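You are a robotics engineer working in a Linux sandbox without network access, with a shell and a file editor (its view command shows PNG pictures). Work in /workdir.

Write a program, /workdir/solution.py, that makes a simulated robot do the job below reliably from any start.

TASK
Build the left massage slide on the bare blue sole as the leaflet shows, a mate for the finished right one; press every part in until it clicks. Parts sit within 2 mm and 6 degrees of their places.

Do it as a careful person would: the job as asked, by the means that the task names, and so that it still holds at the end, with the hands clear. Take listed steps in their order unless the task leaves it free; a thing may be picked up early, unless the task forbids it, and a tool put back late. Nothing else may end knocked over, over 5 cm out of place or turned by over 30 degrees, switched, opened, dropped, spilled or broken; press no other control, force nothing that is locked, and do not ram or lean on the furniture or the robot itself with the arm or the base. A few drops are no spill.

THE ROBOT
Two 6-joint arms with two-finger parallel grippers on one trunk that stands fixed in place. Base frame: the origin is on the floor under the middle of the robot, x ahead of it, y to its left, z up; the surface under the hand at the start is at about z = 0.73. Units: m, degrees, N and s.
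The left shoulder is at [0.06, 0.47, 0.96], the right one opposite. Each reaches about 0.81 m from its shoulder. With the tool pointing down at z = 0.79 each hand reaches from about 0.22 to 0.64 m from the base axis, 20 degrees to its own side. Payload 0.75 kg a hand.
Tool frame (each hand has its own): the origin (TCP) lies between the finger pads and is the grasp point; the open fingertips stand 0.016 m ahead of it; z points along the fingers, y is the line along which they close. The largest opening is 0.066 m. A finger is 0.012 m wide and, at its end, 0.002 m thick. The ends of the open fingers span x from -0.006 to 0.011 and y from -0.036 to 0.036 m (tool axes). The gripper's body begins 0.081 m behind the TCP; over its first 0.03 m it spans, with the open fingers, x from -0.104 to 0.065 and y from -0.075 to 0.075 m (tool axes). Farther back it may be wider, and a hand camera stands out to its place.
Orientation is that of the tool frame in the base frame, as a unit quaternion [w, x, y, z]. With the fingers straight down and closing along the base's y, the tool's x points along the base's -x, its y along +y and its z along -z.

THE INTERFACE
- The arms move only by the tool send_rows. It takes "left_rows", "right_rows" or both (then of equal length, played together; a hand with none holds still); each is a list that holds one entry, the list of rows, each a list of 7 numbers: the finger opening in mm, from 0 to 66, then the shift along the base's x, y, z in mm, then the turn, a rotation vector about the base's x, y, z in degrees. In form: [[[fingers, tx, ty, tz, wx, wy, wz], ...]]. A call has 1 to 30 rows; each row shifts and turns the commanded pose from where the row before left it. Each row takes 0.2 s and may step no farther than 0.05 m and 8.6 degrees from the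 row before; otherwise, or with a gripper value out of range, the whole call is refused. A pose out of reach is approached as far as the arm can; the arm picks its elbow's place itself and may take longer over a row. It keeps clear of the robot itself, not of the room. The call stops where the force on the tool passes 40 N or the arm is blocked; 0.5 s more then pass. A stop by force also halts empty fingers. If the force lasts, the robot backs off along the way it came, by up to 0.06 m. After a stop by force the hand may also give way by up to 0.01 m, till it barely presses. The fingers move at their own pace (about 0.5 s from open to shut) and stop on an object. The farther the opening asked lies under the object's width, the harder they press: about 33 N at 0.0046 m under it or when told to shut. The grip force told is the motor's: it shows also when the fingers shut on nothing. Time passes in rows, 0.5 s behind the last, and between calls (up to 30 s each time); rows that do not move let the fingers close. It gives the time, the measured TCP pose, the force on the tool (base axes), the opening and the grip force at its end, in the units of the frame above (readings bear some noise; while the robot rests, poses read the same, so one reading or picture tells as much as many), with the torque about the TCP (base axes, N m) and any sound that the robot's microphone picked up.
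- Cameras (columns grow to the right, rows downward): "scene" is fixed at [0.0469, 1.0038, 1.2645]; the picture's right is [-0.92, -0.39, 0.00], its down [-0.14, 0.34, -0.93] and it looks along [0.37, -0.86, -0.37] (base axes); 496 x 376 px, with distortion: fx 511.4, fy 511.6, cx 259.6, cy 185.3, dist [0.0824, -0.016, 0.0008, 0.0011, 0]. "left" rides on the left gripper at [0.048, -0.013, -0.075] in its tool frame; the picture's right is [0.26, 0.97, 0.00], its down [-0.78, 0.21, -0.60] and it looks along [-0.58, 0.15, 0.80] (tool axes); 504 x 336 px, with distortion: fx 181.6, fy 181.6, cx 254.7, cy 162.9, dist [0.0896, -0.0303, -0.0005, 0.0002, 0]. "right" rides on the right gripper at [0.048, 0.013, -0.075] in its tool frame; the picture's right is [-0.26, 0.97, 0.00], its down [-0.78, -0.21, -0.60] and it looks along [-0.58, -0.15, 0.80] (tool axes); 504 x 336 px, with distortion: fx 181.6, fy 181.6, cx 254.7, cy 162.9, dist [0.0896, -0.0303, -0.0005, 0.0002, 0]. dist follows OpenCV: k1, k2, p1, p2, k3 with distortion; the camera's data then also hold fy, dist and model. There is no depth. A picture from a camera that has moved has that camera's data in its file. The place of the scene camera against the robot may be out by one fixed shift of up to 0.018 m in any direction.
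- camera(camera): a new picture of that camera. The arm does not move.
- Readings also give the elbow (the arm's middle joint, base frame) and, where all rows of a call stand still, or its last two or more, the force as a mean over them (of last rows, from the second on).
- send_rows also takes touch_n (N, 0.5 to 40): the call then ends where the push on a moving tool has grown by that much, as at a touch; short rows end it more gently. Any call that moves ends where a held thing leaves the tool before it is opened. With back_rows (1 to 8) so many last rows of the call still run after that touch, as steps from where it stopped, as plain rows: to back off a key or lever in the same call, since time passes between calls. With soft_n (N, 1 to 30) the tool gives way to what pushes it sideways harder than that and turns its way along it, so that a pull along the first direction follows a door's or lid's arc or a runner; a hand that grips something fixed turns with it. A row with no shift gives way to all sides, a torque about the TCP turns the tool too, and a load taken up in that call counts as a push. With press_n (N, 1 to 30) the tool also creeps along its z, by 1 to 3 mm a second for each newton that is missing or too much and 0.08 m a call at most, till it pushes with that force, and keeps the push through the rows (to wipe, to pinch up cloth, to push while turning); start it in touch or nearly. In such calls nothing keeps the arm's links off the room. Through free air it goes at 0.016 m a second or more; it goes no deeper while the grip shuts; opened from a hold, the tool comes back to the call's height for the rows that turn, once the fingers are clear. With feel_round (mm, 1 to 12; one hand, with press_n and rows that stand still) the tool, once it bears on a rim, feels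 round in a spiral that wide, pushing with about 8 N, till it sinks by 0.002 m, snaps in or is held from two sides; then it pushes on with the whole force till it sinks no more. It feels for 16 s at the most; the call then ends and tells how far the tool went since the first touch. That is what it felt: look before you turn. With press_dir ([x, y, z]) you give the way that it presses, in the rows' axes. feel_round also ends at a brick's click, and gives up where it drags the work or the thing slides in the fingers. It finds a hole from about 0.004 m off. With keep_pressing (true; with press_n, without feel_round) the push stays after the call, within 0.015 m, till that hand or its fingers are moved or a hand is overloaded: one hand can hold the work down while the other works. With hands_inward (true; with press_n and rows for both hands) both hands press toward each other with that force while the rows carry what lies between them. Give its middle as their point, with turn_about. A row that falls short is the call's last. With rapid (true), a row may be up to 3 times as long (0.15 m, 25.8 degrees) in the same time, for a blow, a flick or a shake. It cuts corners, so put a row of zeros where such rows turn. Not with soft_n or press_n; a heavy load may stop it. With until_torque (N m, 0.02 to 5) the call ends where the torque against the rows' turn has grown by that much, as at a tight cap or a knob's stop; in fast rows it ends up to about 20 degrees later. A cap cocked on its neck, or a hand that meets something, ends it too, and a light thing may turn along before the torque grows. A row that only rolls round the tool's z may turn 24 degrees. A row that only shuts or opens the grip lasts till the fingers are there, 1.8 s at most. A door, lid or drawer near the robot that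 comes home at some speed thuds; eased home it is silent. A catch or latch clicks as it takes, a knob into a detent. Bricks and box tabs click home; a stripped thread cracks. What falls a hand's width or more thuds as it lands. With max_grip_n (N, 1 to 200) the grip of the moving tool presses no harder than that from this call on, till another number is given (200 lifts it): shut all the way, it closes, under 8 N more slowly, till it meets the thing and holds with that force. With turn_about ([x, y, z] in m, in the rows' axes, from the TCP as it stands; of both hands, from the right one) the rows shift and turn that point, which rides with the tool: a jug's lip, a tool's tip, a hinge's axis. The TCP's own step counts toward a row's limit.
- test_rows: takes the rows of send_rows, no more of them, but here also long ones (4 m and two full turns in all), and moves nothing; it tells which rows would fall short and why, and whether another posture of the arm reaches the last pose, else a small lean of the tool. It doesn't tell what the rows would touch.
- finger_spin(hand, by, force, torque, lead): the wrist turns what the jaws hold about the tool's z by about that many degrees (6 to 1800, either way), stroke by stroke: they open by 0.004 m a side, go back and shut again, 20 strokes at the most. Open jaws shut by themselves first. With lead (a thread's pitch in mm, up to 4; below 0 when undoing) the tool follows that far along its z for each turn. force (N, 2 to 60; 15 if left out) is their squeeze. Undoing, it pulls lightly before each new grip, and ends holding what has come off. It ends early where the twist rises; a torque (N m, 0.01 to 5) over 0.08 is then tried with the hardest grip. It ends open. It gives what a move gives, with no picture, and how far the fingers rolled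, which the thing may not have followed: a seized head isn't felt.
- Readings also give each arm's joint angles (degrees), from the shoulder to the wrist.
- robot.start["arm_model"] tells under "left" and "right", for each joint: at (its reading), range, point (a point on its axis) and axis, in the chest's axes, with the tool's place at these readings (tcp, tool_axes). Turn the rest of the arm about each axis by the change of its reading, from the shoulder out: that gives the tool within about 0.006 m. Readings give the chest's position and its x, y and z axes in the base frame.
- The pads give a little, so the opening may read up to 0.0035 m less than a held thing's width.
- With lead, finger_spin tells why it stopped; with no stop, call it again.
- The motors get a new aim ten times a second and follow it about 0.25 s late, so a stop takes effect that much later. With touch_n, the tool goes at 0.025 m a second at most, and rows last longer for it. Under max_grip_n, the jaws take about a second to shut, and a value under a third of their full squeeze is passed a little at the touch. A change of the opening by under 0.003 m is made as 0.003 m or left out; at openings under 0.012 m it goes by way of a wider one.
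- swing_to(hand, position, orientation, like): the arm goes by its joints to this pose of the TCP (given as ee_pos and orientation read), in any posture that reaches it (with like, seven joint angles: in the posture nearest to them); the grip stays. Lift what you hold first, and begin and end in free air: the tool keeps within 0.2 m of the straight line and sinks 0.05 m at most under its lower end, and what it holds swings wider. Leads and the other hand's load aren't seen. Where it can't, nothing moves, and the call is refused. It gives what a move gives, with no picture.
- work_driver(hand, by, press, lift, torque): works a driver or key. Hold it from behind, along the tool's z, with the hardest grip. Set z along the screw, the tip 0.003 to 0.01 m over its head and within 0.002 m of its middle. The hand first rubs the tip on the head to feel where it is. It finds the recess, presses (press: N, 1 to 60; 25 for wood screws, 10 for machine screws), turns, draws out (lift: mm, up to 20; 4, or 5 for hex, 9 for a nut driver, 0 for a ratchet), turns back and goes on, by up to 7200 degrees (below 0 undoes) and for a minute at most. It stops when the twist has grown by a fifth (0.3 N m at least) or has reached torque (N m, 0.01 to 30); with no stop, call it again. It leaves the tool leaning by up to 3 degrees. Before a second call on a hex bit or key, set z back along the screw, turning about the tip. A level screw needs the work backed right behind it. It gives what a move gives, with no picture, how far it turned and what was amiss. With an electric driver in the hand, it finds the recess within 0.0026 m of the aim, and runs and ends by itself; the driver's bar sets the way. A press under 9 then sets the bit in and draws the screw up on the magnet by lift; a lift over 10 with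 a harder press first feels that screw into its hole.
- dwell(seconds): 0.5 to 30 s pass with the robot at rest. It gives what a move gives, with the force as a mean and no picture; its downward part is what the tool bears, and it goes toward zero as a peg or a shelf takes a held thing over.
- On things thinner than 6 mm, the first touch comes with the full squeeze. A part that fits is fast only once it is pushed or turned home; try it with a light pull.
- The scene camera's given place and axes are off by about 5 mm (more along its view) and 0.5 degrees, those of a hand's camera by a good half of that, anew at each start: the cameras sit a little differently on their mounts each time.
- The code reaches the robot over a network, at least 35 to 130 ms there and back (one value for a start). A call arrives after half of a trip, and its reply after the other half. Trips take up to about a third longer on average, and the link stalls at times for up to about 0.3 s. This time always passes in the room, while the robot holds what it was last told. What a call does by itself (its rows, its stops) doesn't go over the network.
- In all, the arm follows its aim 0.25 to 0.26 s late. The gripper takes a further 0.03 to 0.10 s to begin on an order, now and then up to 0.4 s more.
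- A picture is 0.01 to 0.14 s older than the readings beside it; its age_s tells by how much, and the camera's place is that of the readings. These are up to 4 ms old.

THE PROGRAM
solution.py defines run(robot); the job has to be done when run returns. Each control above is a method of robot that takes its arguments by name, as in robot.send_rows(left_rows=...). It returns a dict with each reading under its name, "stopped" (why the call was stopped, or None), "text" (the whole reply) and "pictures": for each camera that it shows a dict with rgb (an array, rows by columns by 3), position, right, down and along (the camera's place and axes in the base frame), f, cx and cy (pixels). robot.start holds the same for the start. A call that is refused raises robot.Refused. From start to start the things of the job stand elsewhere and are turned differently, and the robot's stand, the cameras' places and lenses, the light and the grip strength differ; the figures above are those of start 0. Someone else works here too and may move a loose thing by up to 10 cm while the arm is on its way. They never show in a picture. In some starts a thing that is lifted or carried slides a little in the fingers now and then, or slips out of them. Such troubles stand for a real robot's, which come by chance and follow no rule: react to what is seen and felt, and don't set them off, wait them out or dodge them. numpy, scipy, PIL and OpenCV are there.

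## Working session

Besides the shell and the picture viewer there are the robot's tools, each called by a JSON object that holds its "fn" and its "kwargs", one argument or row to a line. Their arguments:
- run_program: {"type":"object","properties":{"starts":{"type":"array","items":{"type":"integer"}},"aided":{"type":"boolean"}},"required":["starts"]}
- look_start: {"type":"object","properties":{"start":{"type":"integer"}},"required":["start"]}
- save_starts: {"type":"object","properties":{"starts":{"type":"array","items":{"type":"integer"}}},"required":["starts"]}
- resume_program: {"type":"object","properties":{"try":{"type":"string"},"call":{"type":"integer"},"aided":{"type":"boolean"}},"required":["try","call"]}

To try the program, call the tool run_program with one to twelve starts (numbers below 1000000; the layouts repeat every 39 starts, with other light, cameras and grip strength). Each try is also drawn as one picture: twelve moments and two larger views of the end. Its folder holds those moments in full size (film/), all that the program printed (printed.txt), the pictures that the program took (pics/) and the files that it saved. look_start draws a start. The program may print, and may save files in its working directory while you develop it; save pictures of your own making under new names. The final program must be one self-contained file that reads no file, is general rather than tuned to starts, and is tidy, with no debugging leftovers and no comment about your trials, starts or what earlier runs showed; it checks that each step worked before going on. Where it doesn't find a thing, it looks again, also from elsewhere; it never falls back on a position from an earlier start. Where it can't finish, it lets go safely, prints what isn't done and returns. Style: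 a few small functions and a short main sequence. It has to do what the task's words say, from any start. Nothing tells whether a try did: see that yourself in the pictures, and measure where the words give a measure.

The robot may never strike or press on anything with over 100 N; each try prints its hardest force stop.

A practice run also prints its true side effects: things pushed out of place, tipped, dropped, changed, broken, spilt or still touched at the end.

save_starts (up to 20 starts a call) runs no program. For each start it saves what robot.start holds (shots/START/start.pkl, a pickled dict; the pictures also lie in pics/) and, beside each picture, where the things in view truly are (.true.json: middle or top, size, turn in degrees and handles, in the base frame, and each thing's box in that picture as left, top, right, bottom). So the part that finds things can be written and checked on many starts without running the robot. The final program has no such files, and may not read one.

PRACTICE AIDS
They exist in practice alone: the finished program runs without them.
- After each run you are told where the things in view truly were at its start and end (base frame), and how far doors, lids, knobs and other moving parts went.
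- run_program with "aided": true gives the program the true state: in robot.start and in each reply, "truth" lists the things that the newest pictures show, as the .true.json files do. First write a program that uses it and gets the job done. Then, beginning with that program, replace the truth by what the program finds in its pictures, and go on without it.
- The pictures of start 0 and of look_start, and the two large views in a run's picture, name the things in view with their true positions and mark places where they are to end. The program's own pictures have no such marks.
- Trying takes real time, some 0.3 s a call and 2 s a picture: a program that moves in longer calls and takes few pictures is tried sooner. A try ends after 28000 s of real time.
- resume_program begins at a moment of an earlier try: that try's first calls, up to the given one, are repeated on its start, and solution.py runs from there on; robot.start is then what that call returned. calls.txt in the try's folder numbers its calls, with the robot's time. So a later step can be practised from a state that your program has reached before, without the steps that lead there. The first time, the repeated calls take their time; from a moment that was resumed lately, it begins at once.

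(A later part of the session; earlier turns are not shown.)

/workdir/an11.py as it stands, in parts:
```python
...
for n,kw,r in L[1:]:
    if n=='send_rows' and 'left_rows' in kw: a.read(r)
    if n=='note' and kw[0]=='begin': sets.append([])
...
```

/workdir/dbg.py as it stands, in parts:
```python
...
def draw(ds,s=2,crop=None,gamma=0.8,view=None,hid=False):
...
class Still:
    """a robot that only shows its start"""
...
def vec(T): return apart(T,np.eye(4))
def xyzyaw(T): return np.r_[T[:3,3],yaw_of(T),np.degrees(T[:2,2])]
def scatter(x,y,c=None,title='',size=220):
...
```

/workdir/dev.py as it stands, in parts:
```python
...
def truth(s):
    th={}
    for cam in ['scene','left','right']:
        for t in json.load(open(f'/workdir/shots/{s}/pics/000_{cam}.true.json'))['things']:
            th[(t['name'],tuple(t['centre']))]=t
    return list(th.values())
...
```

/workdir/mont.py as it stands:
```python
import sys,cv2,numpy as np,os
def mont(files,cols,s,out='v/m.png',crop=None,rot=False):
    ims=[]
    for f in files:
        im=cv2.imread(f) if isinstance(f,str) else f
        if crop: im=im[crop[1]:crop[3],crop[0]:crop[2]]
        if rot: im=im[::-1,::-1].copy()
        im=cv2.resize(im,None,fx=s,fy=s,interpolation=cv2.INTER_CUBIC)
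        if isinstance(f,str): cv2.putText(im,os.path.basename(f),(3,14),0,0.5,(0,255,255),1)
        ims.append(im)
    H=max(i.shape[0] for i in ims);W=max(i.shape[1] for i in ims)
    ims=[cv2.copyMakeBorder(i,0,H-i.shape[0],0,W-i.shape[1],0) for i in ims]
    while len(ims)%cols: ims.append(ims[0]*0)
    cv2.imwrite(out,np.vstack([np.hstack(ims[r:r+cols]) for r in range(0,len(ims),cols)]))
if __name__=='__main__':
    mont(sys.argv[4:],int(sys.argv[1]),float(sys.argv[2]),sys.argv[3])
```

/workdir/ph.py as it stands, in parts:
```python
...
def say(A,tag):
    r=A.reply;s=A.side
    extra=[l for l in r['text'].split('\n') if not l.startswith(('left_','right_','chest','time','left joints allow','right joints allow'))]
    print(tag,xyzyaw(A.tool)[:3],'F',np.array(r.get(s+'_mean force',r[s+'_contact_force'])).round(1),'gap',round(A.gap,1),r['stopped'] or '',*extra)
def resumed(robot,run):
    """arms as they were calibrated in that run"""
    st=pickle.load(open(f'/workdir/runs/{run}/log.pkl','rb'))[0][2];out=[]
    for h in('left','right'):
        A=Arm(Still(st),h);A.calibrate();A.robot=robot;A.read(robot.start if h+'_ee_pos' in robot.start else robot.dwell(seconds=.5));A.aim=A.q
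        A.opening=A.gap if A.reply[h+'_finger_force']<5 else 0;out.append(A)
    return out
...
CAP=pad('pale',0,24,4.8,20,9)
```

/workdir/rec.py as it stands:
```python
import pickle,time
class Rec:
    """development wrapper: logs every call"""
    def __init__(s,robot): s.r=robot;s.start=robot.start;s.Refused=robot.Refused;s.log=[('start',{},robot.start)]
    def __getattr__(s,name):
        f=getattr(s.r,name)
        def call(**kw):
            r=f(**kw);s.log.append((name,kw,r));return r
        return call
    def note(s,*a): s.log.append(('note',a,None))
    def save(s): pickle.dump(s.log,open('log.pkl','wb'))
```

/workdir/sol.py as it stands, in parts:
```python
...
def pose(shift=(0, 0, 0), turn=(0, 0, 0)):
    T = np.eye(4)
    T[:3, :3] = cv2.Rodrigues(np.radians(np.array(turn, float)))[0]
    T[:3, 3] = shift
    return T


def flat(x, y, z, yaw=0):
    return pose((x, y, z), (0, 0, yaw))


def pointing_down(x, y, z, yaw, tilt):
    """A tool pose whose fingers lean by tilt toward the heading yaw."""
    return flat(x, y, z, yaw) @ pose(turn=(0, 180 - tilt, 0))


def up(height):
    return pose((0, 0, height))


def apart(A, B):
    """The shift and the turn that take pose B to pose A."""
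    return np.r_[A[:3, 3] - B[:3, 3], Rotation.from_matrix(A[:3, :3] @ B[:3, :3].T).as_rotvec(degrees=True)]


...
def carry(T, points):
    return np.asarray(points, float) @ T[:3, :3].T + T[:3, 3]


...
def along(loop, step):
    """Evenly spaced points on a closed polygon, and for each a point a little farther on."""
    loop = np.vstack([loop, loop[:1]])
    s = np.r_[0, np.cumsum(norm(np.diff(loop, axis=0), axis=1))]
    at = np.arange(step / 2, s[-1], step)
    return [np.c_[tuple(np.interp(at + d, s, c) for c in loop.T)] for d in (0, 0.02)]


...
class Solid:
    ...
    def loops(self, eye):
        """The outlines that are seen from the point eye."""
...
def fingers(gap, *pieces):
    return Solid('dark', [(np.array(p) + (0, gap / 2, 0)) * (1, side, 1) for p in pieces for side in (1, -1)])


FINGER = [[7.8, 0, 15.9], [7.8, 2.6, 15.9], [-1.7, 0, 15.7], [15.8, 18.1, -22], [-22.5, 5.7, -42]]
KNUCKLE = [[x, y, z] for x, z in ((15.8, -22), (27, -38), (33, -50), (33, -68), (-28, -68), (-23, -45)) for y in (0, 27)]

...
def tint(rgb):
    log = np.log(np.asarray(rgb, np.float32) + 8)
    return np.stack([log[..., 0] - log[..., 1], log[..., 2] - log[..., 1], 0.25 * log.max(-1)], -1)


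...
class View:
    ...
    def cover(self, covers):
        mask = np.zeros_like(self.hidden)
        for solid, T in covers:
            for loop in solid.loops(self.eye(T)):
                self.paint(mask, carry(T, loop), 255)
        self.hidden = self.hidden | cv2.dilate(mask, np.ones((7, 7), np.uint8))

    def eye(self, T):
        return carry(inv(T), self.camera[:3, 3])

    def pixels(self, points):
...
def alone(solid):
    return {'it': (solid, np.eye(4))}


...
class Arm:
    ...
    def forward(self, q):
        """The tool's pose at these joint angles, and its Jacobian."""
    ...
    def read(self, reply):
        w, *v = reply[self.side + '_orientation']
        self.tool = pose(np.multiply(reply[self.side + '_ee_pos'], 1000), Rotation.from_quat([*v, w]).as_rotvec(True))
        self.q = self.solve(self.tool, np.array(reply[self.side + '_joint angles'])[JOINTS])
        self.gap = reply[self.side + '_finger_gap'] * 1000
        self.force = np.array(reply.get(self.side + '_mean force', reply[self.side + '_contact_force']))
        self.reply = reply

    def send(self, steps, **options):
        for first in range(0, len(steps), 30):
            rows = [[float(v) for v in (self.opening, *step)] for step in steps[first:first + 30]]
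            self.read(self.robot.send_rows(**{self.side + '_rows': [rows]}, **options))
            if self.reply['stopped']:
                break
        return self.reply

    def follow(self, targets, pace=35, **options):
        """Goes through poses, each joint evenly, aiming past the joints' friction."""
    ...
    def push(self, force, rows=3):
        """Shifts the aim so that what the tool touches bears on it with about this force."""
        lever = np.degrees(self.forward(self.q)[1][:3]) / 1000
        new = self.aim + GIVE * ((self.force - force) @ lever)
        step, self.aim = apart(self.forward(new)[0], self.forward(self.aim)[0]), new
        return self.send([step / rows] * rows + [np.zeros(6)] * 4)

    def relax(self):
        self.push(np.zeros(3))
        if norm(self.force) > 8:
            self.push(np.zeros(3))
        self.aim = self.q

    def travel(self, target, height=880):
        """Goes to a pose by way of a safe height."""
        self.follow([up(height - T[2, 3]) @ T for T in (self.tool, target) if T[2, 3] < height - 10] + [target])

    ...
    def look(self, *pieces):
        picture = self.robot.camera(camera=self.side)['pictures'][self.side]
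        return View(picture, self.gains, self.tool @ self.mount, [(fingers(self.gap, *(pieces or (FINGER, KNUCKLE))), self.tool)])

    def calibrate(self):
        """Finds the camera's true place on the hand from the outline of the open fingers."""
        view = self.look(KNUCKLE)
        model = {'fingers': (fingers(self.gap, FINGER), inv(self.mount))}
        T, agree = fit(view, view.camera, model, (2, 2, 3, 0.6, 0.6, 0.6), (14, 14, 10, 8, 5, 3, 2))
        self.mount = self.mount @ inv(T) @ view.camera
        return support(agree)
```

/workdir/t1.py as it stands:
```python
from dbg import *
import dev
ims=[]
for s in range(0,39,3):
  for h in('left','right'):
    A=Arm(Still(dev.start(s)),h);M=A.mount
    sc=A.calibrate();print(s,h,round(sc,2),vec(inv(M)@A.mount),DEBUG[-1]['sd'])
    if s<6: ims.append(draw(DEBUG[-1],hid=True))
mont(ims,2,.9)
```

View /workdir/v/m.png

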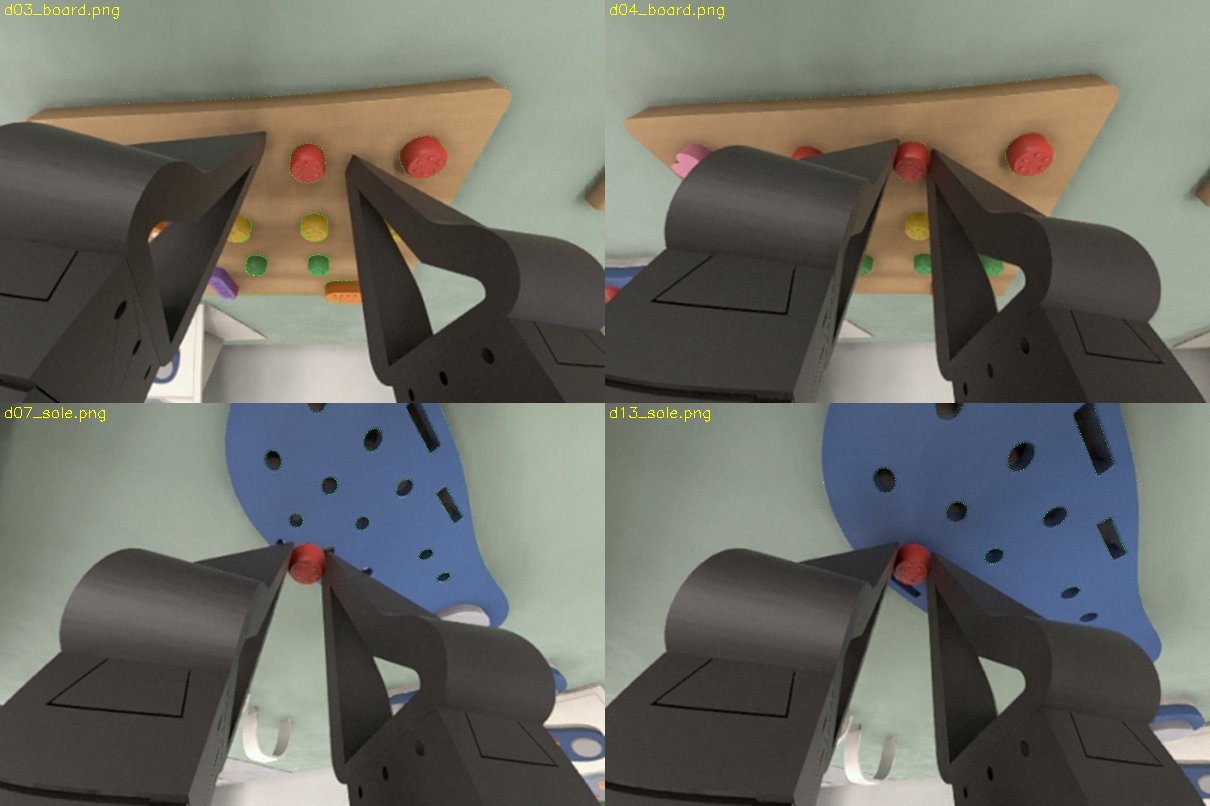

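View /workdir/v/n.png

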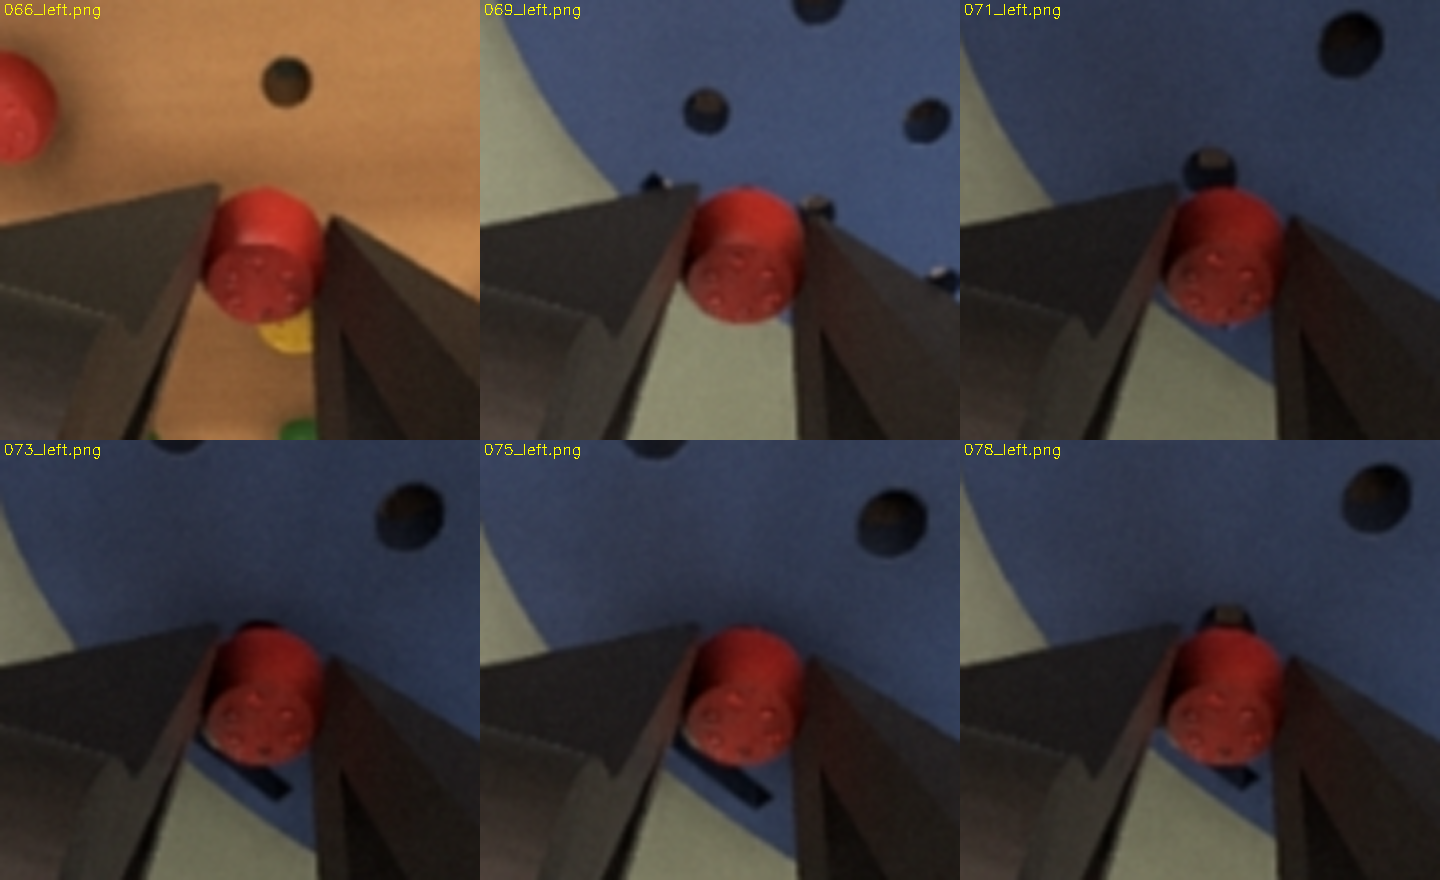

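```bash
cd /workdir && python - <<'E'
from dev import *
for t in truth(0):
    print(t['name'],t['size'],t['centre'][2])
E
cat > t2.py <<'E'
from dbg import *
def views(run,h,base=None):
    L=pickle.load(open(f'runs/{run}/log.pkl','rb'));st=pickle.load(open(f'runs/{base or run}/log.pkl','rb'))[0][2]
    a=Arm(Still(st),h);a.calibrate();out=[]
    for n,kw,r in L:
        if n in('start','send_rows') and h+'_ee_pos' in r: a.read(r)
        if n=='camera' and kw['camera']==h and 'pictures' in r and len(out)>=0:
            a.robot=Still(r);out.append((a.look(),a.gap,a.tool.copy()))
    return out
if __name__=='__main__':
    V=views('013_start0','left','012_start0');W=views('012_start0','right');X=views('010_start0','right','009_start0')
    mont([draw([],view=v[0],hid=True,s=1,gamma=.6) for v in(V[0],V[4],W[1],W[5],X[-1],V[5])],3,1)
E
python t2.py
cat > solution.py <<'E'
import sys; sys.path.insert(0,'/workdir')
from ph import *
@runner
def run(robot):
    L,R=resumed(robot,'012_start0')
    L.follow([up(100)@L.tool])
    p=carry(L.tool,(0,0,20))
    R.follow([pointing_down(*(p+(-15,-110,-55)),75,55)]);print(R.q)
    R.look()
    R.follow([pointing_down(*(p+(-10,-45,-60)),75,65)]);print(R.q)
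    R.look()
E
```

```text
bare blue sole [0.11, 0.262, 0.02] 0.74
heel cushion [0.048, 0.048, 0.02] 0.74
arch pad [0.026, 0.054, 0.021] 0.743
toe ridge [0.052, 0.015, 0.019] 0.742
red massage stud [0.017, 0.017, 0.02] 0.743
yellow massage stud [0.017, 0.017, 0.02] 0.743
red massage stud [0.017, 0.017, 0.02] 0.743
yellow massage stud [0.017, 0.017, 0.02] 0.743
green massage stud [0.017, 0.017, 0.02] 0.743
yellow massage stud [0.017, 0.017, 0.02] 0.743
green massage stud [0.017, 0.017, 0.02] 0.743
red massage stud [0.017, 0.017, 0.02] 0.743
green massage stud [0.017, 0.017, 0.02] 0.743
low slide strap [0.098, 0.034, 0.053] 0.756
tall slide strap [0.086, 0.034, 0.068] 0.764
flower charm [0.023, 0.023, 0.015] 0.742
```

View /workdir/v/m.png

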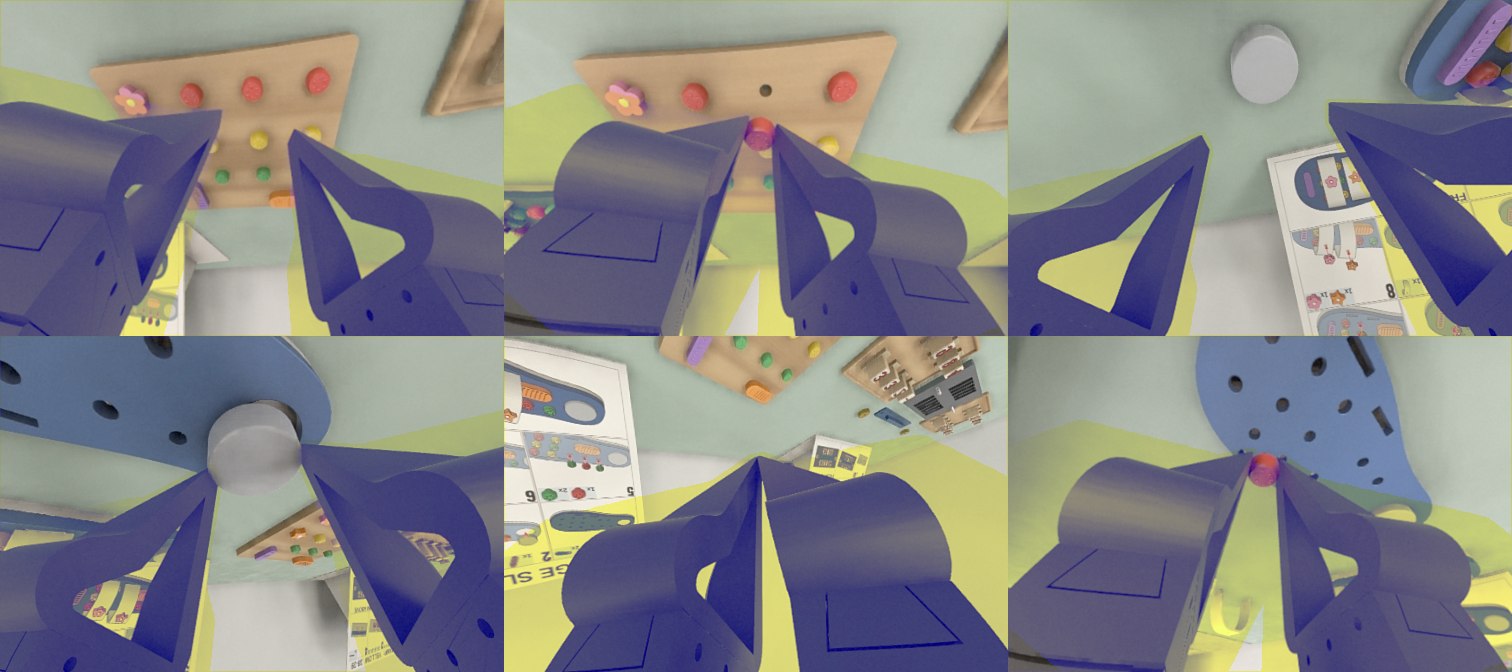

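```bash
cd /workdir && cat > t3.py <<'E'
from t2 import *
from scipy.ndimage import binary_fill_holes
V=views('013_start0','left','012_start0');W=views('012_start0','right');X=views('010_start0','right','009_start0')
use=[V[0],V[4],W[1],W[5],X[-1],V[5]];data=[]
for v,g,T in use:
    t=tint(cv2.GaussianBlur(v.rgb,(0,0),.7));m=(v.rgb.max(2)<105)&(abs(t[...,0]-.0)<.13)&(abs(t[...,1])<.16)|(v.rgb.max(2)<50)
    m=cv2.morphologyEx((m&(v.hidden>0)).astype(np.uint8),cv2.MORPH_OPEN,np.ones((3,3)))
    data.append((v,g,T,m>0))
def render(P,v,g,T):
    im=np.zeros_like(v.hidden)
    for loop in fingers(g,FINGER,*P).loops(v.eye(T)):
        cv2.fillPoly(im,[np.round(v.pixels(carry(T,along(loop,3)[0]))).astype(np.int32)],1)
    return im>0
wt=np.exp(-np.maximum(np.arange(336)-200,0)/50)[:,None]
def cost(P): return sum((wt*(6*(m&~r)+(r&~m))).sum() for v,g,T,m in data for r in[render(P,v,g,T)])
P=np.array([[[16,8,-22],[16,18,-22],[26,6,-40],[26,24,-40],[26,6,-52],[26,26,-52],[-22,4,-42],[-22,24,-50]],
            [[26,4,-54],[26,26,-54],[30,4,-68],[30,27,-68],[-26,4,-68],[-26,27,-68],[-23,4,-45],[-23,24,-45]]],float)
rng=np.random.default_rng(0);c=cost(P);import time;t0=time.time()
while time.time()-t0<100:
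    Q=P.copy();Q[rng.integers(2),rng.integers(8)]+=np.round(rng.normal(size=3)*rng.choice([1,2,4]))
    d=cost(Q)
    if d<c: P,c=Q,d
print(c,P.astype(int).tolist())
ims=[]
for v,g,T,m in data:
    v.hidden=render(P,v,g,T).astype(np.uint8);ims.append(draw([],view=v,hid=True,s=1,gamma=.6))
mont(ims,3,1)
E
python t3.py; tail -1 runs/013_start0/calls.txt
```

```text
39516.78529895923 [[[18, 6, -31], [8, 24, -10], [27, 6, -39], [27, 27, -48], [33, 11, -61], [26, 27, -56], [-23, 4, -44], [-28, 45, -59]], [[27, 10, -50], [29, 21, -53], [27, 10, -75], [8, 8, -75], [-26, 9, -65], [-1, 40, -82], [-20, 4, -46], [-37, 13, -55]]]
63 88.9 s camera
```

{"fn": "resume_program", "kwargs": {
  "try": "013_start0",
  "call": 63
}}

```text
start 0: the program ran to its end; ended at 99 s after 5 calls; force stops 0; side effects: massage knob2 is still touched; picture: runs/014_start0/film.png
truly, at the start (base frame, m): bare blue sole middle [0.451, -0.105, 0.74], turned 177.0 degrees; heel cushion middle [0.657, -0.356, 0.74], turned 167.0 degrees; arch pad middle [0.683, 0.246, 0.743], turned 173.0 degrees; toe ridge middle [0.655, 0.129, 0.742], turned 173.0 degrees; red massage stud middle [0.536, 0.283, 0.743], turned 173.0 degrees; yellow massage stud middle [0.586, 0.278, 0.743], turned 173.0 degrees; red massage stud middle [0.531, 0.234, 0.743], turned 173.0 degrees; yellow massage stud middle [0.58, 0.228, 0.743], turned 173.0 degrees; green massage stud middle [0.636, 0.272, 0.743], turned 173.0 degrees; yellow massage stud middle [0.575, 0.178, 0.743], turned 173.0 degrees; green massage stud middle [0.63, 0.222, 0.743], turned 173.0 degrees; red massage stud middle [0.525, 0.184, 0.743], turned 173.0 degrees; green massage stud middle [0.624, 0.173, 0.743], turned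 173.0 degrees; low slide strap middle [0.42, -0.356, 0.756], turned -169.0 degrees; tall slide strap middle [0.558, -0.387, 0.764], turned -178.0 degrees; flower charm middle [0.519, 0.134, 0.742], turned 173.0 degrees
truly, at the end (base frame, m): bare blue sole middle [0.373, -0.05, 0.74], turned 95.0 degrees; heel cushion middle [0.467, -0.043, 0.749], turned 114.0 degrees; arch pad middle [0.681, 0.247, 0.743], turned 173.0 degrees; toe ridge middle [0.652, 0.131, 0.742], turned 173.0 degrees; red massage stud middle [0.534, 0.285, 0.743], turned 172.0 degrees; yellow massage stud middle [0.584, 0.279, 0.743], turned 172.0 degrees; red massage stud middle [0.306, -0.091, 0.875], turned 145.0 degrees; yellow massage stud middle [0.578, 0.229, 0.743], turned 173.0 degrees; green massage stud middle [0.634, 0.274, 0.743], turned 172.0 degrees; yellow massage stud middle [0.572, 0.18, 0.743], turned 173.0 degrees; green massage stud middle [0.628, 0.224, 0.743], turned 173.0 degrees; red massage stud middle [0.522, 0.186, 0.743], turned 173.0 degrees; green massage stud middle [0.622, 0.174, 0.743], turned 173.0 degrees; low slide strap middle [0.42, -0.356, 0.756], turned -169.0 degrees; tall slide strap middle [0.558, -0.387, 0.764], turned -178.0 degrees; flower charm middle [0.516, 0.137, 0.742], turned 173.0 degrees
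[  28.77   19.82  149.46  125.1    48.09 -167.9 ]
[  39.29   30.41  142.24  142.68   58.87 -175.35]
```

```bash
cd /workdir && cp v/m.png v/a.png; python mont.py 2 1.3 v/n.png runs/014_start0/pics/*right.png
```

```text
(no output)
```

View /workdir/v/a.png

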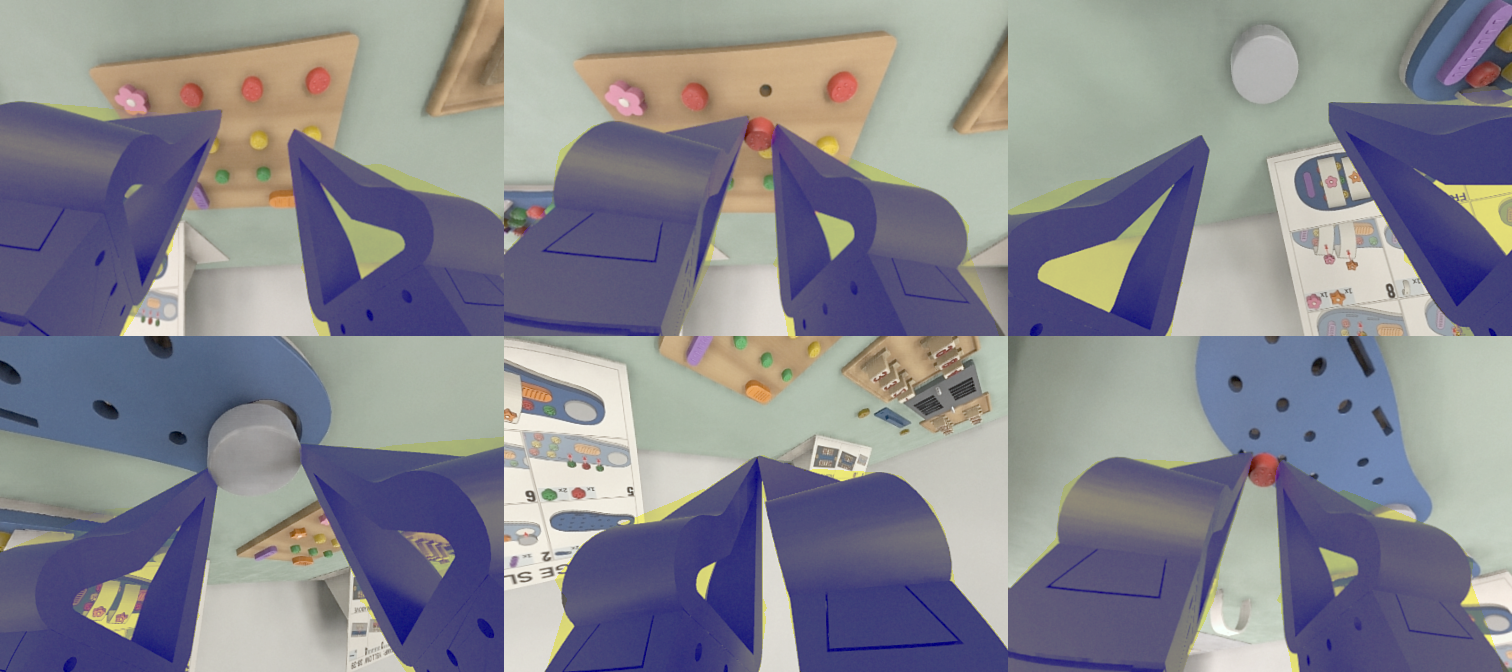

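View /workdir/v/n.png

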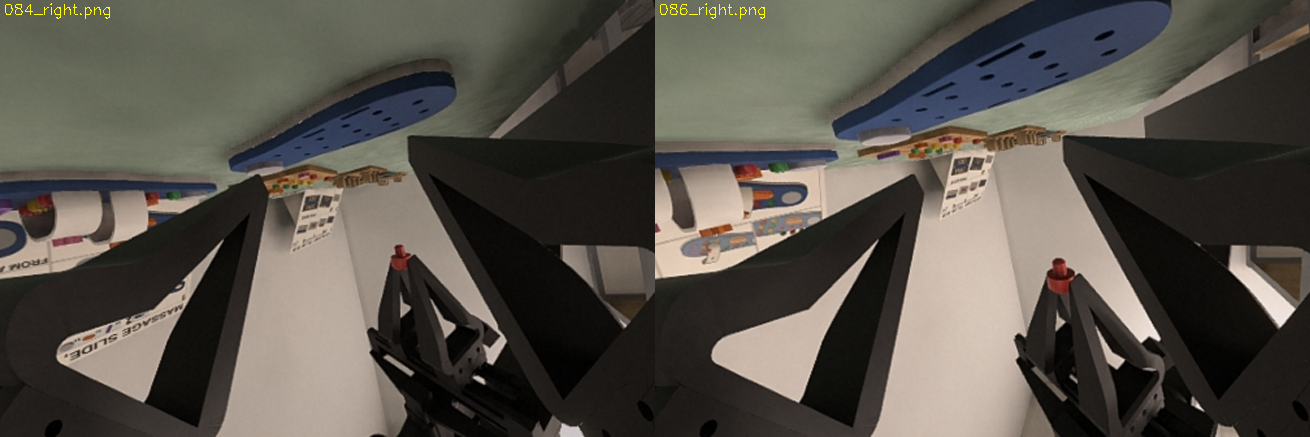

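```bash
cd /workdir && python - <<'E'
from mont import *
a=cv2.imread('runs/014_start0/pics/084_right.png')[178:228,283:333];b=cv2.imread('runs/014_start0/pics/086_right.png')[190:240,287:337]
mont([(255*(x/255)**.7).astype(np.uint8) for x in(a,b)],2,8,'v/n.png')
s=open('sol.py').read()
a=s.index('KNUCKLE =');b=s.index('\n',a)
s=s[:a]+'''KNUCKLES = [[[18, 6, -31], [8, 24, -10], [27, 6, -39], [27, 27, -48], [33, 11, -61], [26, 27, -56], [-23, 4, -44], [-28, 45, -59]],
            [[27, 10, -50], [29, 21, -53], [27, 10, -75], [8, 8, -75], [-26, 9, -65], [-1, 40, -82], [-20, 4, -46], [-37, 13, -55]]]'''+s[b:]
s=s.replace('(FINGER, KNUCKLE)','(FINGER, *KNUCKLES)').replace('self.look(KNUCKLE)','self.look(*KNUCKLES)')
open('sol.py','w').write(s)
E
python t1.py | head -6
```

```text
0 left 0.95 [ 0.01  2.78 -1.26 -0.2   0.03 -0.13] [0.33 0.3  0.19 0.18 0.19 0.08]
0 right 0.97 [-1.13  1.13  4.02 -0.34 -0.05 -0.08] [0.36 0.29 0.17 0.18 0.2  0.07]
3 left 0.84 [ 2.64  3.62  4.78 -0.05  0.03  0.46] [0.38 0.29 0.16 0.19 0.21 0.07]
3 right 0.92 [1.47 2.18 4.51 0.05 0.09 0.26] [0.35 0.28 0.18 0.17 0.2  0.07]
6 left 0.94 [ 0.48  0.06  2.12 -0.34  0.23  0.13] [0.37 0.33 0.19 0.2  0.21 0.08]
6 right 0.96 [ 0.81 -2.41  0.25  0.07  0.08 -0.03] [0.37 0.35 0.2  0.21 0.21 0.09]
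```

View /workdir/v/n.png

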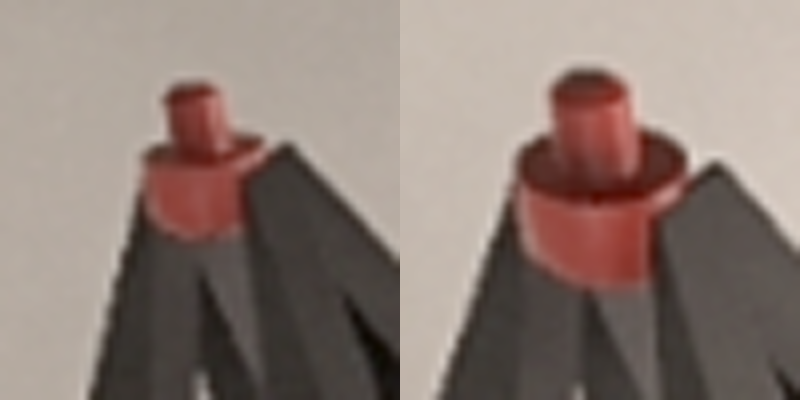

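```bash
cd /workdir && cat > solution.py <<'E'
import sys; sys.path.insert(0,'/workdir')
from ph import *
@runner
def run(robot):
    L,R=resumed(robot,'012_start0')
    S,H,seat=pickle.load(open('/workdir/runs/013_start0/state.pkl','rb'))
    M={'sole':(SOLE,np.eye(4)),'c':(CAP,flat(0,92,0))};solid=STUDS['red']
    seat=flat(28,-75,0,-67+85);H=flat(0,0,0)@H@flat(0,0,0,-32)
    def see():
        nonlocal S,H
        v=L.look()
        C,ag=fit(v,L.tool@H,alone(solid),(1,1,1,.3,.3,.01),(4,3,2));H=inv(L.tool)@C;n=len(DEBUG[-1]['r'])
        v.cover([(solid,C)]);S,_=fit(v,S,M,(5,5,5,3,3,3),(6,3,2));DEBUG.clear()
        return vec(inv(S@seat)@C)[:5]
    rel=lambda:vec(inv(S@seat)@L.tool@H)[:3]
    L.follow([S@seat@up(14)@inv(H)],pace=5);print(see(),vec(H))
    for mode,off in[(0,(0,0)),(0,(1,0)),(0,(-1,0)),(0,(0,1.5)),(0,(0,-1.5)),(0,(2,0)),(0,(-2,0)),(0,(0,2.5)),(1,(3,0)),(1,(-3,0)),(1,(0,3)),(1,(0,-3)),(1,(2,2))]:
        aimat=lambda h:S@seat@pose((*off,h))@inv(H)
        for h in(14,12,11):
            L.follow([aimat(h)],pace=4);e=see()
        print(mode,off,'at',e)
        if mode==0:
            for h in(8,5):
                L.follow([aimat(h)],pace=1.5);print('   ',h,rel(),L.force.round(1))
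            for f in(6,6):
                L.push(np.array([0,0,f]));print('    push',rel(),L.force.round(1))
        else:
            t=L.reply['time'];L.send([np.zeros(6)]*5,press_n=6,press_dir=[0,0,-1],feel_round=4);say(L,'    feel');print('   ',L.reply['time']-t)
        print('    end',see(),vec(H)[:3],'sole',xyzyaw(S)[:4])
        if 'snap' in L.reply['text']: print('SNAP');break
        L.relax()
        for i in range(3):
            e=rel()
            if e[2]>11: break
            L.follow([S@seat@pose((*e[:2],14))@inv(H)],pace=2)
E
```

```text
(no output)
```

{"fn": "resume_program", "kwargs": {
  "try": "013_start0",
  "call": 63
}}

```text
start 0: the program ran to its end; ended at 393 s after 173 calls; force stops 0; side effects: massage knob2 is still touched; picture: runs/015_start0/film.png
truly, at the start (base frame, m): bare blue sole middle [0.451, -0.105, 0.74], turned 177.0 degrees; heel cushion middle [0.657, -0.356, 0.74], turned 167.0 degrees; arch pad middle [0.683, 0.246, 0.743], turned 173.0 degrees; toe ridge middle [0.655, 0.129, 0.742], turned 173.0 degrees; red massage stud middle [0.536, 0.283, 0.743], turned 173.0 degrees; yellow massage stud middle [0.586, 0.278, 0.743], turned 173.0 degrees; red massage stud middle [0.531, 0.234, 0.743], turned 173.0 degrees; yellow massage stud middle [0.58, 0.228, 0.743], turned 173.0 degrees; green massage stud middle [0.636, 0.272, 0.743], turned 173.0 degrees; yellow massage stud middle [0.575, 0.178, 0.743], turned 173.0 degrees; green massage stud middle [0.63, 0.222, 0.743], turned 173.0 degrees; red massage stud middle [0.525, 0.184, 0.743], turned 173.0 degrees; green massage stud middle [0.624, 0.173, 0.743], turned 173.0 degrees; low slide strap middle [0.42, -0.356, 0.756],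 turned -169.0 degrees; tall slide strap middle [0.558, -0.387, 0.764], turned -178.0 degrees; flower charm middle [0.519, 0.134, 0.742], turned 173.0 degrees
truly, at the end (base frame, m): bare blue sole middle [0.361, -0.034, 0.74], turned 78.0 degrees; heel cushion middle [0.453, -0.054, 0.749], turned 97.0 degrees; arch pad middle [0.681, 0.247, 0.743], turned 173.0 degrees; toe ridge middle [0.652, 0.131, 0.742], turned 173.0 degrees; red massage stud middle [0.534, 0.285, 0.743], turned 172.0 degrees; yellow massage stud middle [0.584, 0.279, 0.743], turned 172.0 degrees; red massage stud middle [0.29, -0.044, 0.764], turned 124.0 degrees; yellow massage stud middle [0.578, 0.229, 0.743], turned 173.0 degrees; green massage stud middle [0.634, 0.274, 0.743], turned 172.0 degrees; yellow massage stud middle [0.572, 0.18, 0.743], turned 173.0 degrees; green massage stud middle [0.628, 0.224, 0.743], turned 173.0 degrees; red massage stud middle [0.522, 0.186, 0.743], turned 173.0 degrees; green massage stud middle [0.622, 0.174, 0.743], turned 173.0 degrees; low slide strap middle [0.42, -0.356, 0.756], turned -169.0 degrees; tall slide strap middle [0.558, -0.387, 0.764], turned -178.0 degrees; flower charm middle [0.516, 0.137, 0.742], turned 173.0 degrees
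3.4  6.7  2.9]
    5 [0.11 0.32 6.84] [-2.2  4.7  6.2]
    push [ 1.04 -0.02  6.6 ] [-1.   3.6  7.3]
    push [1.12 0.14 6.58] [-0.9  1.4  7. ]
    end [ 3.5   3.41  6.79 -0.36 -6.45] [ 0.59  0.14 18.36] sole [374.7  -36.43 751.52 -92.89]
0 (0, 2.5) at [ 0.72  2.97 10.23  0.08 -0.16]
    8 [0.44 0.97 7.34] [ 0.2 -0.1  2.5]
    5 [0.86 2.86 3.91] [-2.   3.9  1.8]
    push [-1.14  2.84  0.25] [ 0.4 -1.5  4.2]
    push [-1.14  2.84  0.25] [-1.6  3.8  6.1]
    end [ 0.06 -0.04  0.23 -0.05  0.84] [ 0.69  0.1  18.52] sole [366.01 -35.77 749.69 -94.63]
1 (3, 0) at [ 1.68 -0.91  8.46 -0.02  0.41]
    feel [287.8 -58.2 775.9] F [ 0.5 -1.3  8. ] gap 15.3  the left tool went since the first touch: [-0.0002, -0.0005, -0.0012]
    18.69999999999999
    end [10.15  3.37  7.65  0.26 -2.98] [ 0.33  0.24 18.22] sole [361.66 -33.67 750.1  -96.73]
1 (-3, 0) at [-2.35 -0.31 12.52 -0.03 -0.31]
    feel [282.2 -48.9 768.1] F [-1.6  4.1  6.4] gap 15.3 stopped in row 5 (left hand): it sank and bears again, or is held from two sides; the commanded pose is now the measured one the left tool went since the first touch: [-0.0009, -0.0011, -0.0077] stopped in row 5 (left hand): it sank and bears again, or is held from two sides; the commanded pose is now the measured one
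    4.600000000000023
    end [ 1.66  0.44 -0.3   0.35 -0.68] [ 0.05  0.28 18.21] sole [360.94 -32.59 750.39 -97.55]
1 (0, 3) at [ 0.85  1.68 10.62 -0.25 -0.03]
    feel [283.2 -51.2 768.2] F [-1.5  3.2  6.2] gap 15.3 stopped in row 5 (left hand): it sank and bears again, or is held from two sides; the commanded pose is now the measured one the left tool went since the first touch: [-0.0017, 0.0005, -0.0075] stopped in row 5 (left hand): it sank and bears again, or is held from two sides; the commanded pose is now the measured one
    4.600000000000023
    end [ 1.75  0.58 -0.45  0.04 -1.07] [-0.04  0.46 18.38] sole [361.71 -34.37 750.39 -97.03]
1 (0, -3) at [-0.11 -3.4   9.67  0.15  0.14]
    feel [278.1 -49.8 775.5] F [ 0.5 -1.5  8.6] gap 15.6  the left tool went since the first touch: [-0.0001, 0.0, -0.0004]
    17.799999999999955
    end [ 1.8  -2.35  7.5   0.04 -1.31] [ 0.18  0.41 18.02] sole [ 360.33  -36.75  750.26 -100.19]
1 (2, 2) at [ 3.65  1.66 12.38 -0.15 -0.13]
    feel [285.4 -55.6 775.4] F [ 0.5 -1.5  8.1] gap 15.6  the left tool went since the first touch: [0.0001, -0.0004, -0.0003]
    18.69999999999999
    end [ 9.52  4.8   7.41  0.53 -3.08] [ 0.02  0.37 18.1 ] sole [ 359.95  -37.97  750.18 -101.23]
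```

```bash
cd /workdir && cut -c1-330 runs/015_start0/printed.txt
```

```text
[ 1.33 -0.59 18.54  0.4  -0.24] [   1.      0.21   17.67   17.9  -170.24   -0.62]
0 (0, 0) at [ 0.72 -0.24 10.83 -0.   -0.07]
    8 [2.12 0.02 9.51] [ 2.  -5.7  8.1]
    5 [ 2.21 -0.07  9.51] [-5.  11.6  6.7]
    push [2.16 0.08 9.51] [-0.3  0.6  9.2]
    push [1.62 0.07 9.51] [-3.4  7.2  6. ]
    end [ 1.66  0.    9.66 -0.33 -0.16] [ 1.24  0.34 17.03] sole [371.26 -54.28 749.3  -84.33]
0 (1, 0) at [ 1.12 -0.87 10.06  0.04 -0.1 ]
    8 [ 2.82 -1.25 11.12] [-1.8  3.6  2. ]
    5 [ 3.36 -0.83  9.71] [-3.2  7.9  5.7]
    push [ 3.34 -0.8   9.61] [-0.3  1.8  8.8]
    push [ 2.31 -0.78  9.52] [-2.9  6.5  6.5]
    end [ 2.54 -0.75  9.89  0.19 -0.01] [ 1.37  0.25 16.82] sole [368.98 -49.49 749.06 -87.36]
0 (-1, 0) at [-0.4  -0.02 10.02 -0.25  3.29]
    8 [-2.44 -0.22  8.83] [  4.3 -10.5  -4. ]
    5 [0.74 0.23 8.26] [-2.8  6.2  2.4]
    push [ 0.96 -0.    7.88] [-2.   6.   7.8]
    push [ 0.96 -0.    7.88] [-1.   1.4  8.8]
    end [3.38 0.17 6.21 0.33 0.82] [ 1.2   0.09 17.17] sole [373.12 -44.72 751.01 -88.42]
0 (0, 1.5) at [-1.73  0.35  9.88  0.26  1.93]
    8 [-0.13  1.73  8.08] [ 4.1 -8.1 -3.9]
    5 [1.95 1.71 6.51] [-3.5  6.2  2.5]
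    push [-0.79  1.77  3.46] [-1.2  2.6  5.3]
    push [-0.85  1.66  3.47] [-1.3  3.   7.2]
    end [-0.18  0.42  2.67  0.18  0.63] [ 0.91 -0.05 17.55] sole [378.38 -41.36 753.87 -89.01]
0 (0, -1.5) at [ 0.42 -2.54 12.06 -0.28 -0.12]
    8 [ 3.42 -2.19  8.42] [-0.8  2.6  2.3]
    5 [-0.02 -3.12  5.14] [-1.1  1.5  4. ]
    push [ 0.13 -3.08  4.98] [ 0.9 -1.9  8.2]
    push [ 0.14 -3.11  5.07] [-0.6  0.2  5. ]
    end [ 0.58 -3.39  5.6  -0.5  -1.3 ] [ 0.85  0.02 17.74] sole [378.46 -40.05 751.63 -90.11]
0 (2, 0) at [ 2.27 -0.29  8.88  0.17  1.12]
    8 [1.37 0.05 8.26] [ 3.6 -8.4 -4.3]
    5 [3.08 1.49 7.4 ] [-3.2  6.8  2.8]
    push [3.4  1.22 7.17] [-1.9  3.4  8.3]
    push [3.23 1.15 7.21] [-1.5  2.6  6.9]
    end [ 3.33  1.13  6.24  0.18 -0.49] [ 0.66  0.14 18.1 ] sole [378.12 -38.77 751.13 -91.58]
0 (-2, 0) at [-2.68 -1.06  9.83 -0.19  0.04]
    8 [-0.73  0.58  7.14] [-3.4  6.7  2.9]
    5 [0.11 0.32 6.84] [-2.2  4.7  6.2]
    push [ 1.04 -0.02  6.6 ] [-1.   3.6  7.3]
    push [1.12 0.14 6.58] [-0.9  1.4  7. ]
    end [ 3.5   3.41  6.79 -0.36 -6.45] [ 0.59  0.14 18.36] sole [374.7  -36.43 751.52 -92.89]
0 (0, 2.5) at [ 0.72  2.97 10.23  0.08 -0.16]
    8 [0.44 0.97 7.34] [ 0.2 -0.1  2.5]
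    5 [0.86 2.86 3.91] [-2.   3.9  1.8]
    push [-1.14  2.84  0.25] [ 0.4 -1.5  4.2]
    push [-1.14  2.84  0.25] [-1.6  3.8  6.1]
    end [ 0.06 -0.04  0.23 -0.05  0.84] [ 0.69  0.1  18.52] sole [366.01 -35.77 749.69 -94.63]
1 (3, 0) at [ 1.68 -0.91  8.46 -0.02  0.41]
    feel [287.8 -58.2 775.9] F [ 0.5 -1.3  8. ] gap 15.3  the left tool went since the first touch: [-0.0002, -0.0005, -0.0012]
    18.69999999999999
    end [10.15  3.37  7.65  0.26 -2.98] [ 0.33  0.24 18.22] sole [361.66 -33.67 750.1  -96.73]
1 (-3, 0) at [-2.35 -0.31 12.52 -0.03 -0.31]
    feel [282.2 -48.9 768.1] F [-1.6  4.1  6.4] gap 15.3 stopped in row 5 (left hand): it sank and bears again, or is held from two sides; the commanded pose is now the measured one the left tool went since the first touch: [-0.0009, -0.0011, -0.0077] stopped in row 5 (left hand): it sank and bears again, or is held from two sid
    4.600000000000023
    end [ 1.66  0.44 -0.3   0.35 -0.68] [ 0.05  0.28 18.21] sole [360.94 -32.59 750.39 -97.55]
1 (0, 3) at [ 0.85  1.68 10.62 -0.25 -0.03]
    feel [283.2 -51.2 768.2] F [-1.5  3.2  6.2] gap 15.3 stopped in row 5 (left hand): it sank and bears again, or is held from two sides; the commanded pose is now the measured one the left tool went since the first touch: [-0.0017, 0.0005, -0.0075] stopped in row 5 (left hand): it sank and bears again, or is held from two side
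    4.600000000000023
    end [ 1.75  0.58 -0.45  0.04 -1.07] [-0.04  0.46 18.38] sole [361.71 -34.37 750.39 -97.03]
1 (0, -3) at [-0.11 -3.4   9.67  0.15  0.14]
    feel [278.1 -49.8 775.5] F [ 0.5 -1.5  8.6] gap 15.6  the left tool went since the first touch: [-0.0001, 0.0, -0.0004]
    17.799999999999955
    end [ 1.8  -2.35  7.5   0.04 -1.31] [ 0.18  0.41 18.02] sole [ 360.33  -36.75  750.26 -100.19]
1 (2, 2) at [ 3.65  1.66 12.38 -0.15 -0.13]
    feel [285.4 -55.6 775.4] F [ 0.5 -1.5  8.1] gap 15.6  the left tool went since the first touch: [0.0001, -0.0004, -0.0003]
    18.69999999999999
    end [ 9.52  4.8   7.41  0.53 -3.08] [ 0.02  0.37 18.1 ] sole [ 359.95  -37.97  750.18 -101.23]
```

```bash
cd /workdir && cat > solution.py <<'E'
import sys; sys.path.insert(0,'/workdir')
from ph import *
@runner
def run(robot):
    L,R=Arm(robot,'left'),Arm(robot,'right')
    R.travel(pointing_down(300,-330,950,0,0))
    L.travel(pointing_down(320,-60,830,-60,12));L.follow([up(-15)@L.tool],pace=4)
    def jstep(dq):
        new=L.aim+dq;d=apart(L.forward(new)[0],L.forward(L.aim)[0]);L.aim=new
        L.send([d,0*d,0*d]);robot.note('aim',L.aim)
    for j,s in((0,.06),(4,.1),(2,.12),(1,.15),(3,.12)):
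        robot.note('begin',j)
        for sg,n in((1,12),(-1,22),(1,14)):
            for i in range(n): jstep(np.eye(6)[j]*sg*s)
E
cat > an16.py <<'E'
from dbg import *
from scipy.optimize import least_squares
import sys
def fine(a,r):
    """joint angles from elbow, tcp and quaternion"""
    s=a.side;el=np.array(r[s+'_elbow'])*1000
    def elbow(q):
        T=np.eye(4)
        for i in range(2): T=T@pose(a.points[i],a.axes[i]*(q-a.at)[i])@pose(-a.points[i])
        return carry(T,a.points[2])
    f=lambda q:np.r_[(elbow(q)-el)/.03,apart(a.forward(q)[0],a.tool)/[.03,.03,.03,.3,.3,.3]]
    return least_squares(f,a.q).x
if __name__=='__main__':
  L=pickle.load(open(f'runs/{sys.argv[1]}/log.pkl','rb'))
  a=Arm(Still(L[0][2]),'left');sets=[]
  for n,kw,r in L[1:]:
    if n=='send_rows' and 'left_rows' in kw: a.read(r)
    if n=='note' and kw[0]=='begin': sets.append((kw[1],[]))
    if n=='note' and kw[0]=='aim': sets[-1][1].append(np.r_[kw[1],fine(a,a.reply),a.force])
  ims=[]
  for j,d in sets:
    d=np.array(d);t=np.arange(len(d))-len(d)/2
    for k in range(5):
        ims.append(scatter(np.r_[t,t,0],np.r_[d[:,k]-d[0,k],d[:,6+k]-d[0,6+k],.5],[0]*len(t)+[2]*len(t)+[1],f'step{j+1} j{k+1}'))
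    ims.append(scatter(np.r_[t,t,t],d[:,12:15].T.ravel(),np.repeat([0,1,2],len(t)),'F'))
  mont(ims,6,1)
E
```

```text
(no output)
```

{"fn": "run_program", "kwargs": {
  "starts": [0]
}}

```text
start 0: the program ran to its end; ended at 305 s after 243 calls; force stops 0; side effects: none; picture: runs/016_start0/film.png
truly, at the start (base frame, m): bare blue sole middle [0.451, -0.105, 0.74], turned 177.0 degrees; heel cushion middle [0.657, -0.356, 0.74], turned 167.0 degrees; arch pad middle [0.683, 0.246, 0.743], turned 173.0 degrees; toe ridge middle [0.655, 0.129, 0.742], turned 173.0 degrees; red massage stud middle [0.536, 0.283, 0.743], turned 173.0 degrees; yellow massage stud middle [0.586, 0.278, 0.743], turned 173.0 degrees; red massage stud middle [0.531, 0.234, 0.743], turned 173.0 degrees; yellow massage stud middle [0.58, 0.228, 0.743], turned 173.0 degrees; green massage stud middle [0.636, 0.272, 0.743], turned 173.0 degrees; yellow massage stud middle [0.575, 0.178, 0.743], turned 173.0 degrees; green massage stud middle [0.63, 0.222, 0.743], turned 173.0 degrees; red massage stud middle [0.525, 0.184, 0.743], turned 173.0 degrees; green massage stud middle [0.624, 0.173, 0.743], turned 173.0 degrees; low slide strap middle [0.42, -0.356, 0.756], turned -169.0 degrees; tall slide strap middle [0.558, -0.387, 0.764], turned -178.0 degrees; flower charm middle [0.519, 0.134, 0.742], turned 173.0 degrees
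truly, at the end (base frame, m): bare blue sole middle [0.451, -0.105, 0.74], turned 177.0 degrees; heel cushion middle [0.657, -0.356, 0.74], turned 167.0 degrees; arch pad middle [0.683, 0.246, 0.743], turned 173.0 degrees; toe ridge middle [0.655, 0.129, 0.742], turned 173.0 degrees; red massage stud middle [0.536, 0.283, 0.743], turned 173.0 degrees; yellow massage stud middle [0.586, 0.278, 0.743], turned 173.0 degrees; red massage stud middle [0.531, 0.234, 0.743], turned 173.0 degrees; yellow massage stud middle [0.58, 0.228, 0.743], turned 173.0 degrees; green massage stud middle [0.636, 0.272, 0.743], turned 173.0 degrees; yellow massage stud middle [0.575, 0.178, 0.743], turned 173.0 degrees; green massage stud middle [0.63, 0.222, 0.743], turned 173.0 degrees; red massage stud middle [0.525, 0.184, 0.743], turned 173.0 degrees; green massage stud middle [0.624, 0.173, 0.743], turned 173.0 degrees; low slide strap middle [0.42, -0.356, 0.756], turned -169.0 degrees; tall slide strap middle [0.558, -0.387, 0.764], turned -178.0 degrees; flower charm middle [0.519, 0.134, 0.742], turned 173.0 degrees
```

```bash
cd /workdir && python an16.py 016_start0
```

```text
(no output)
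```

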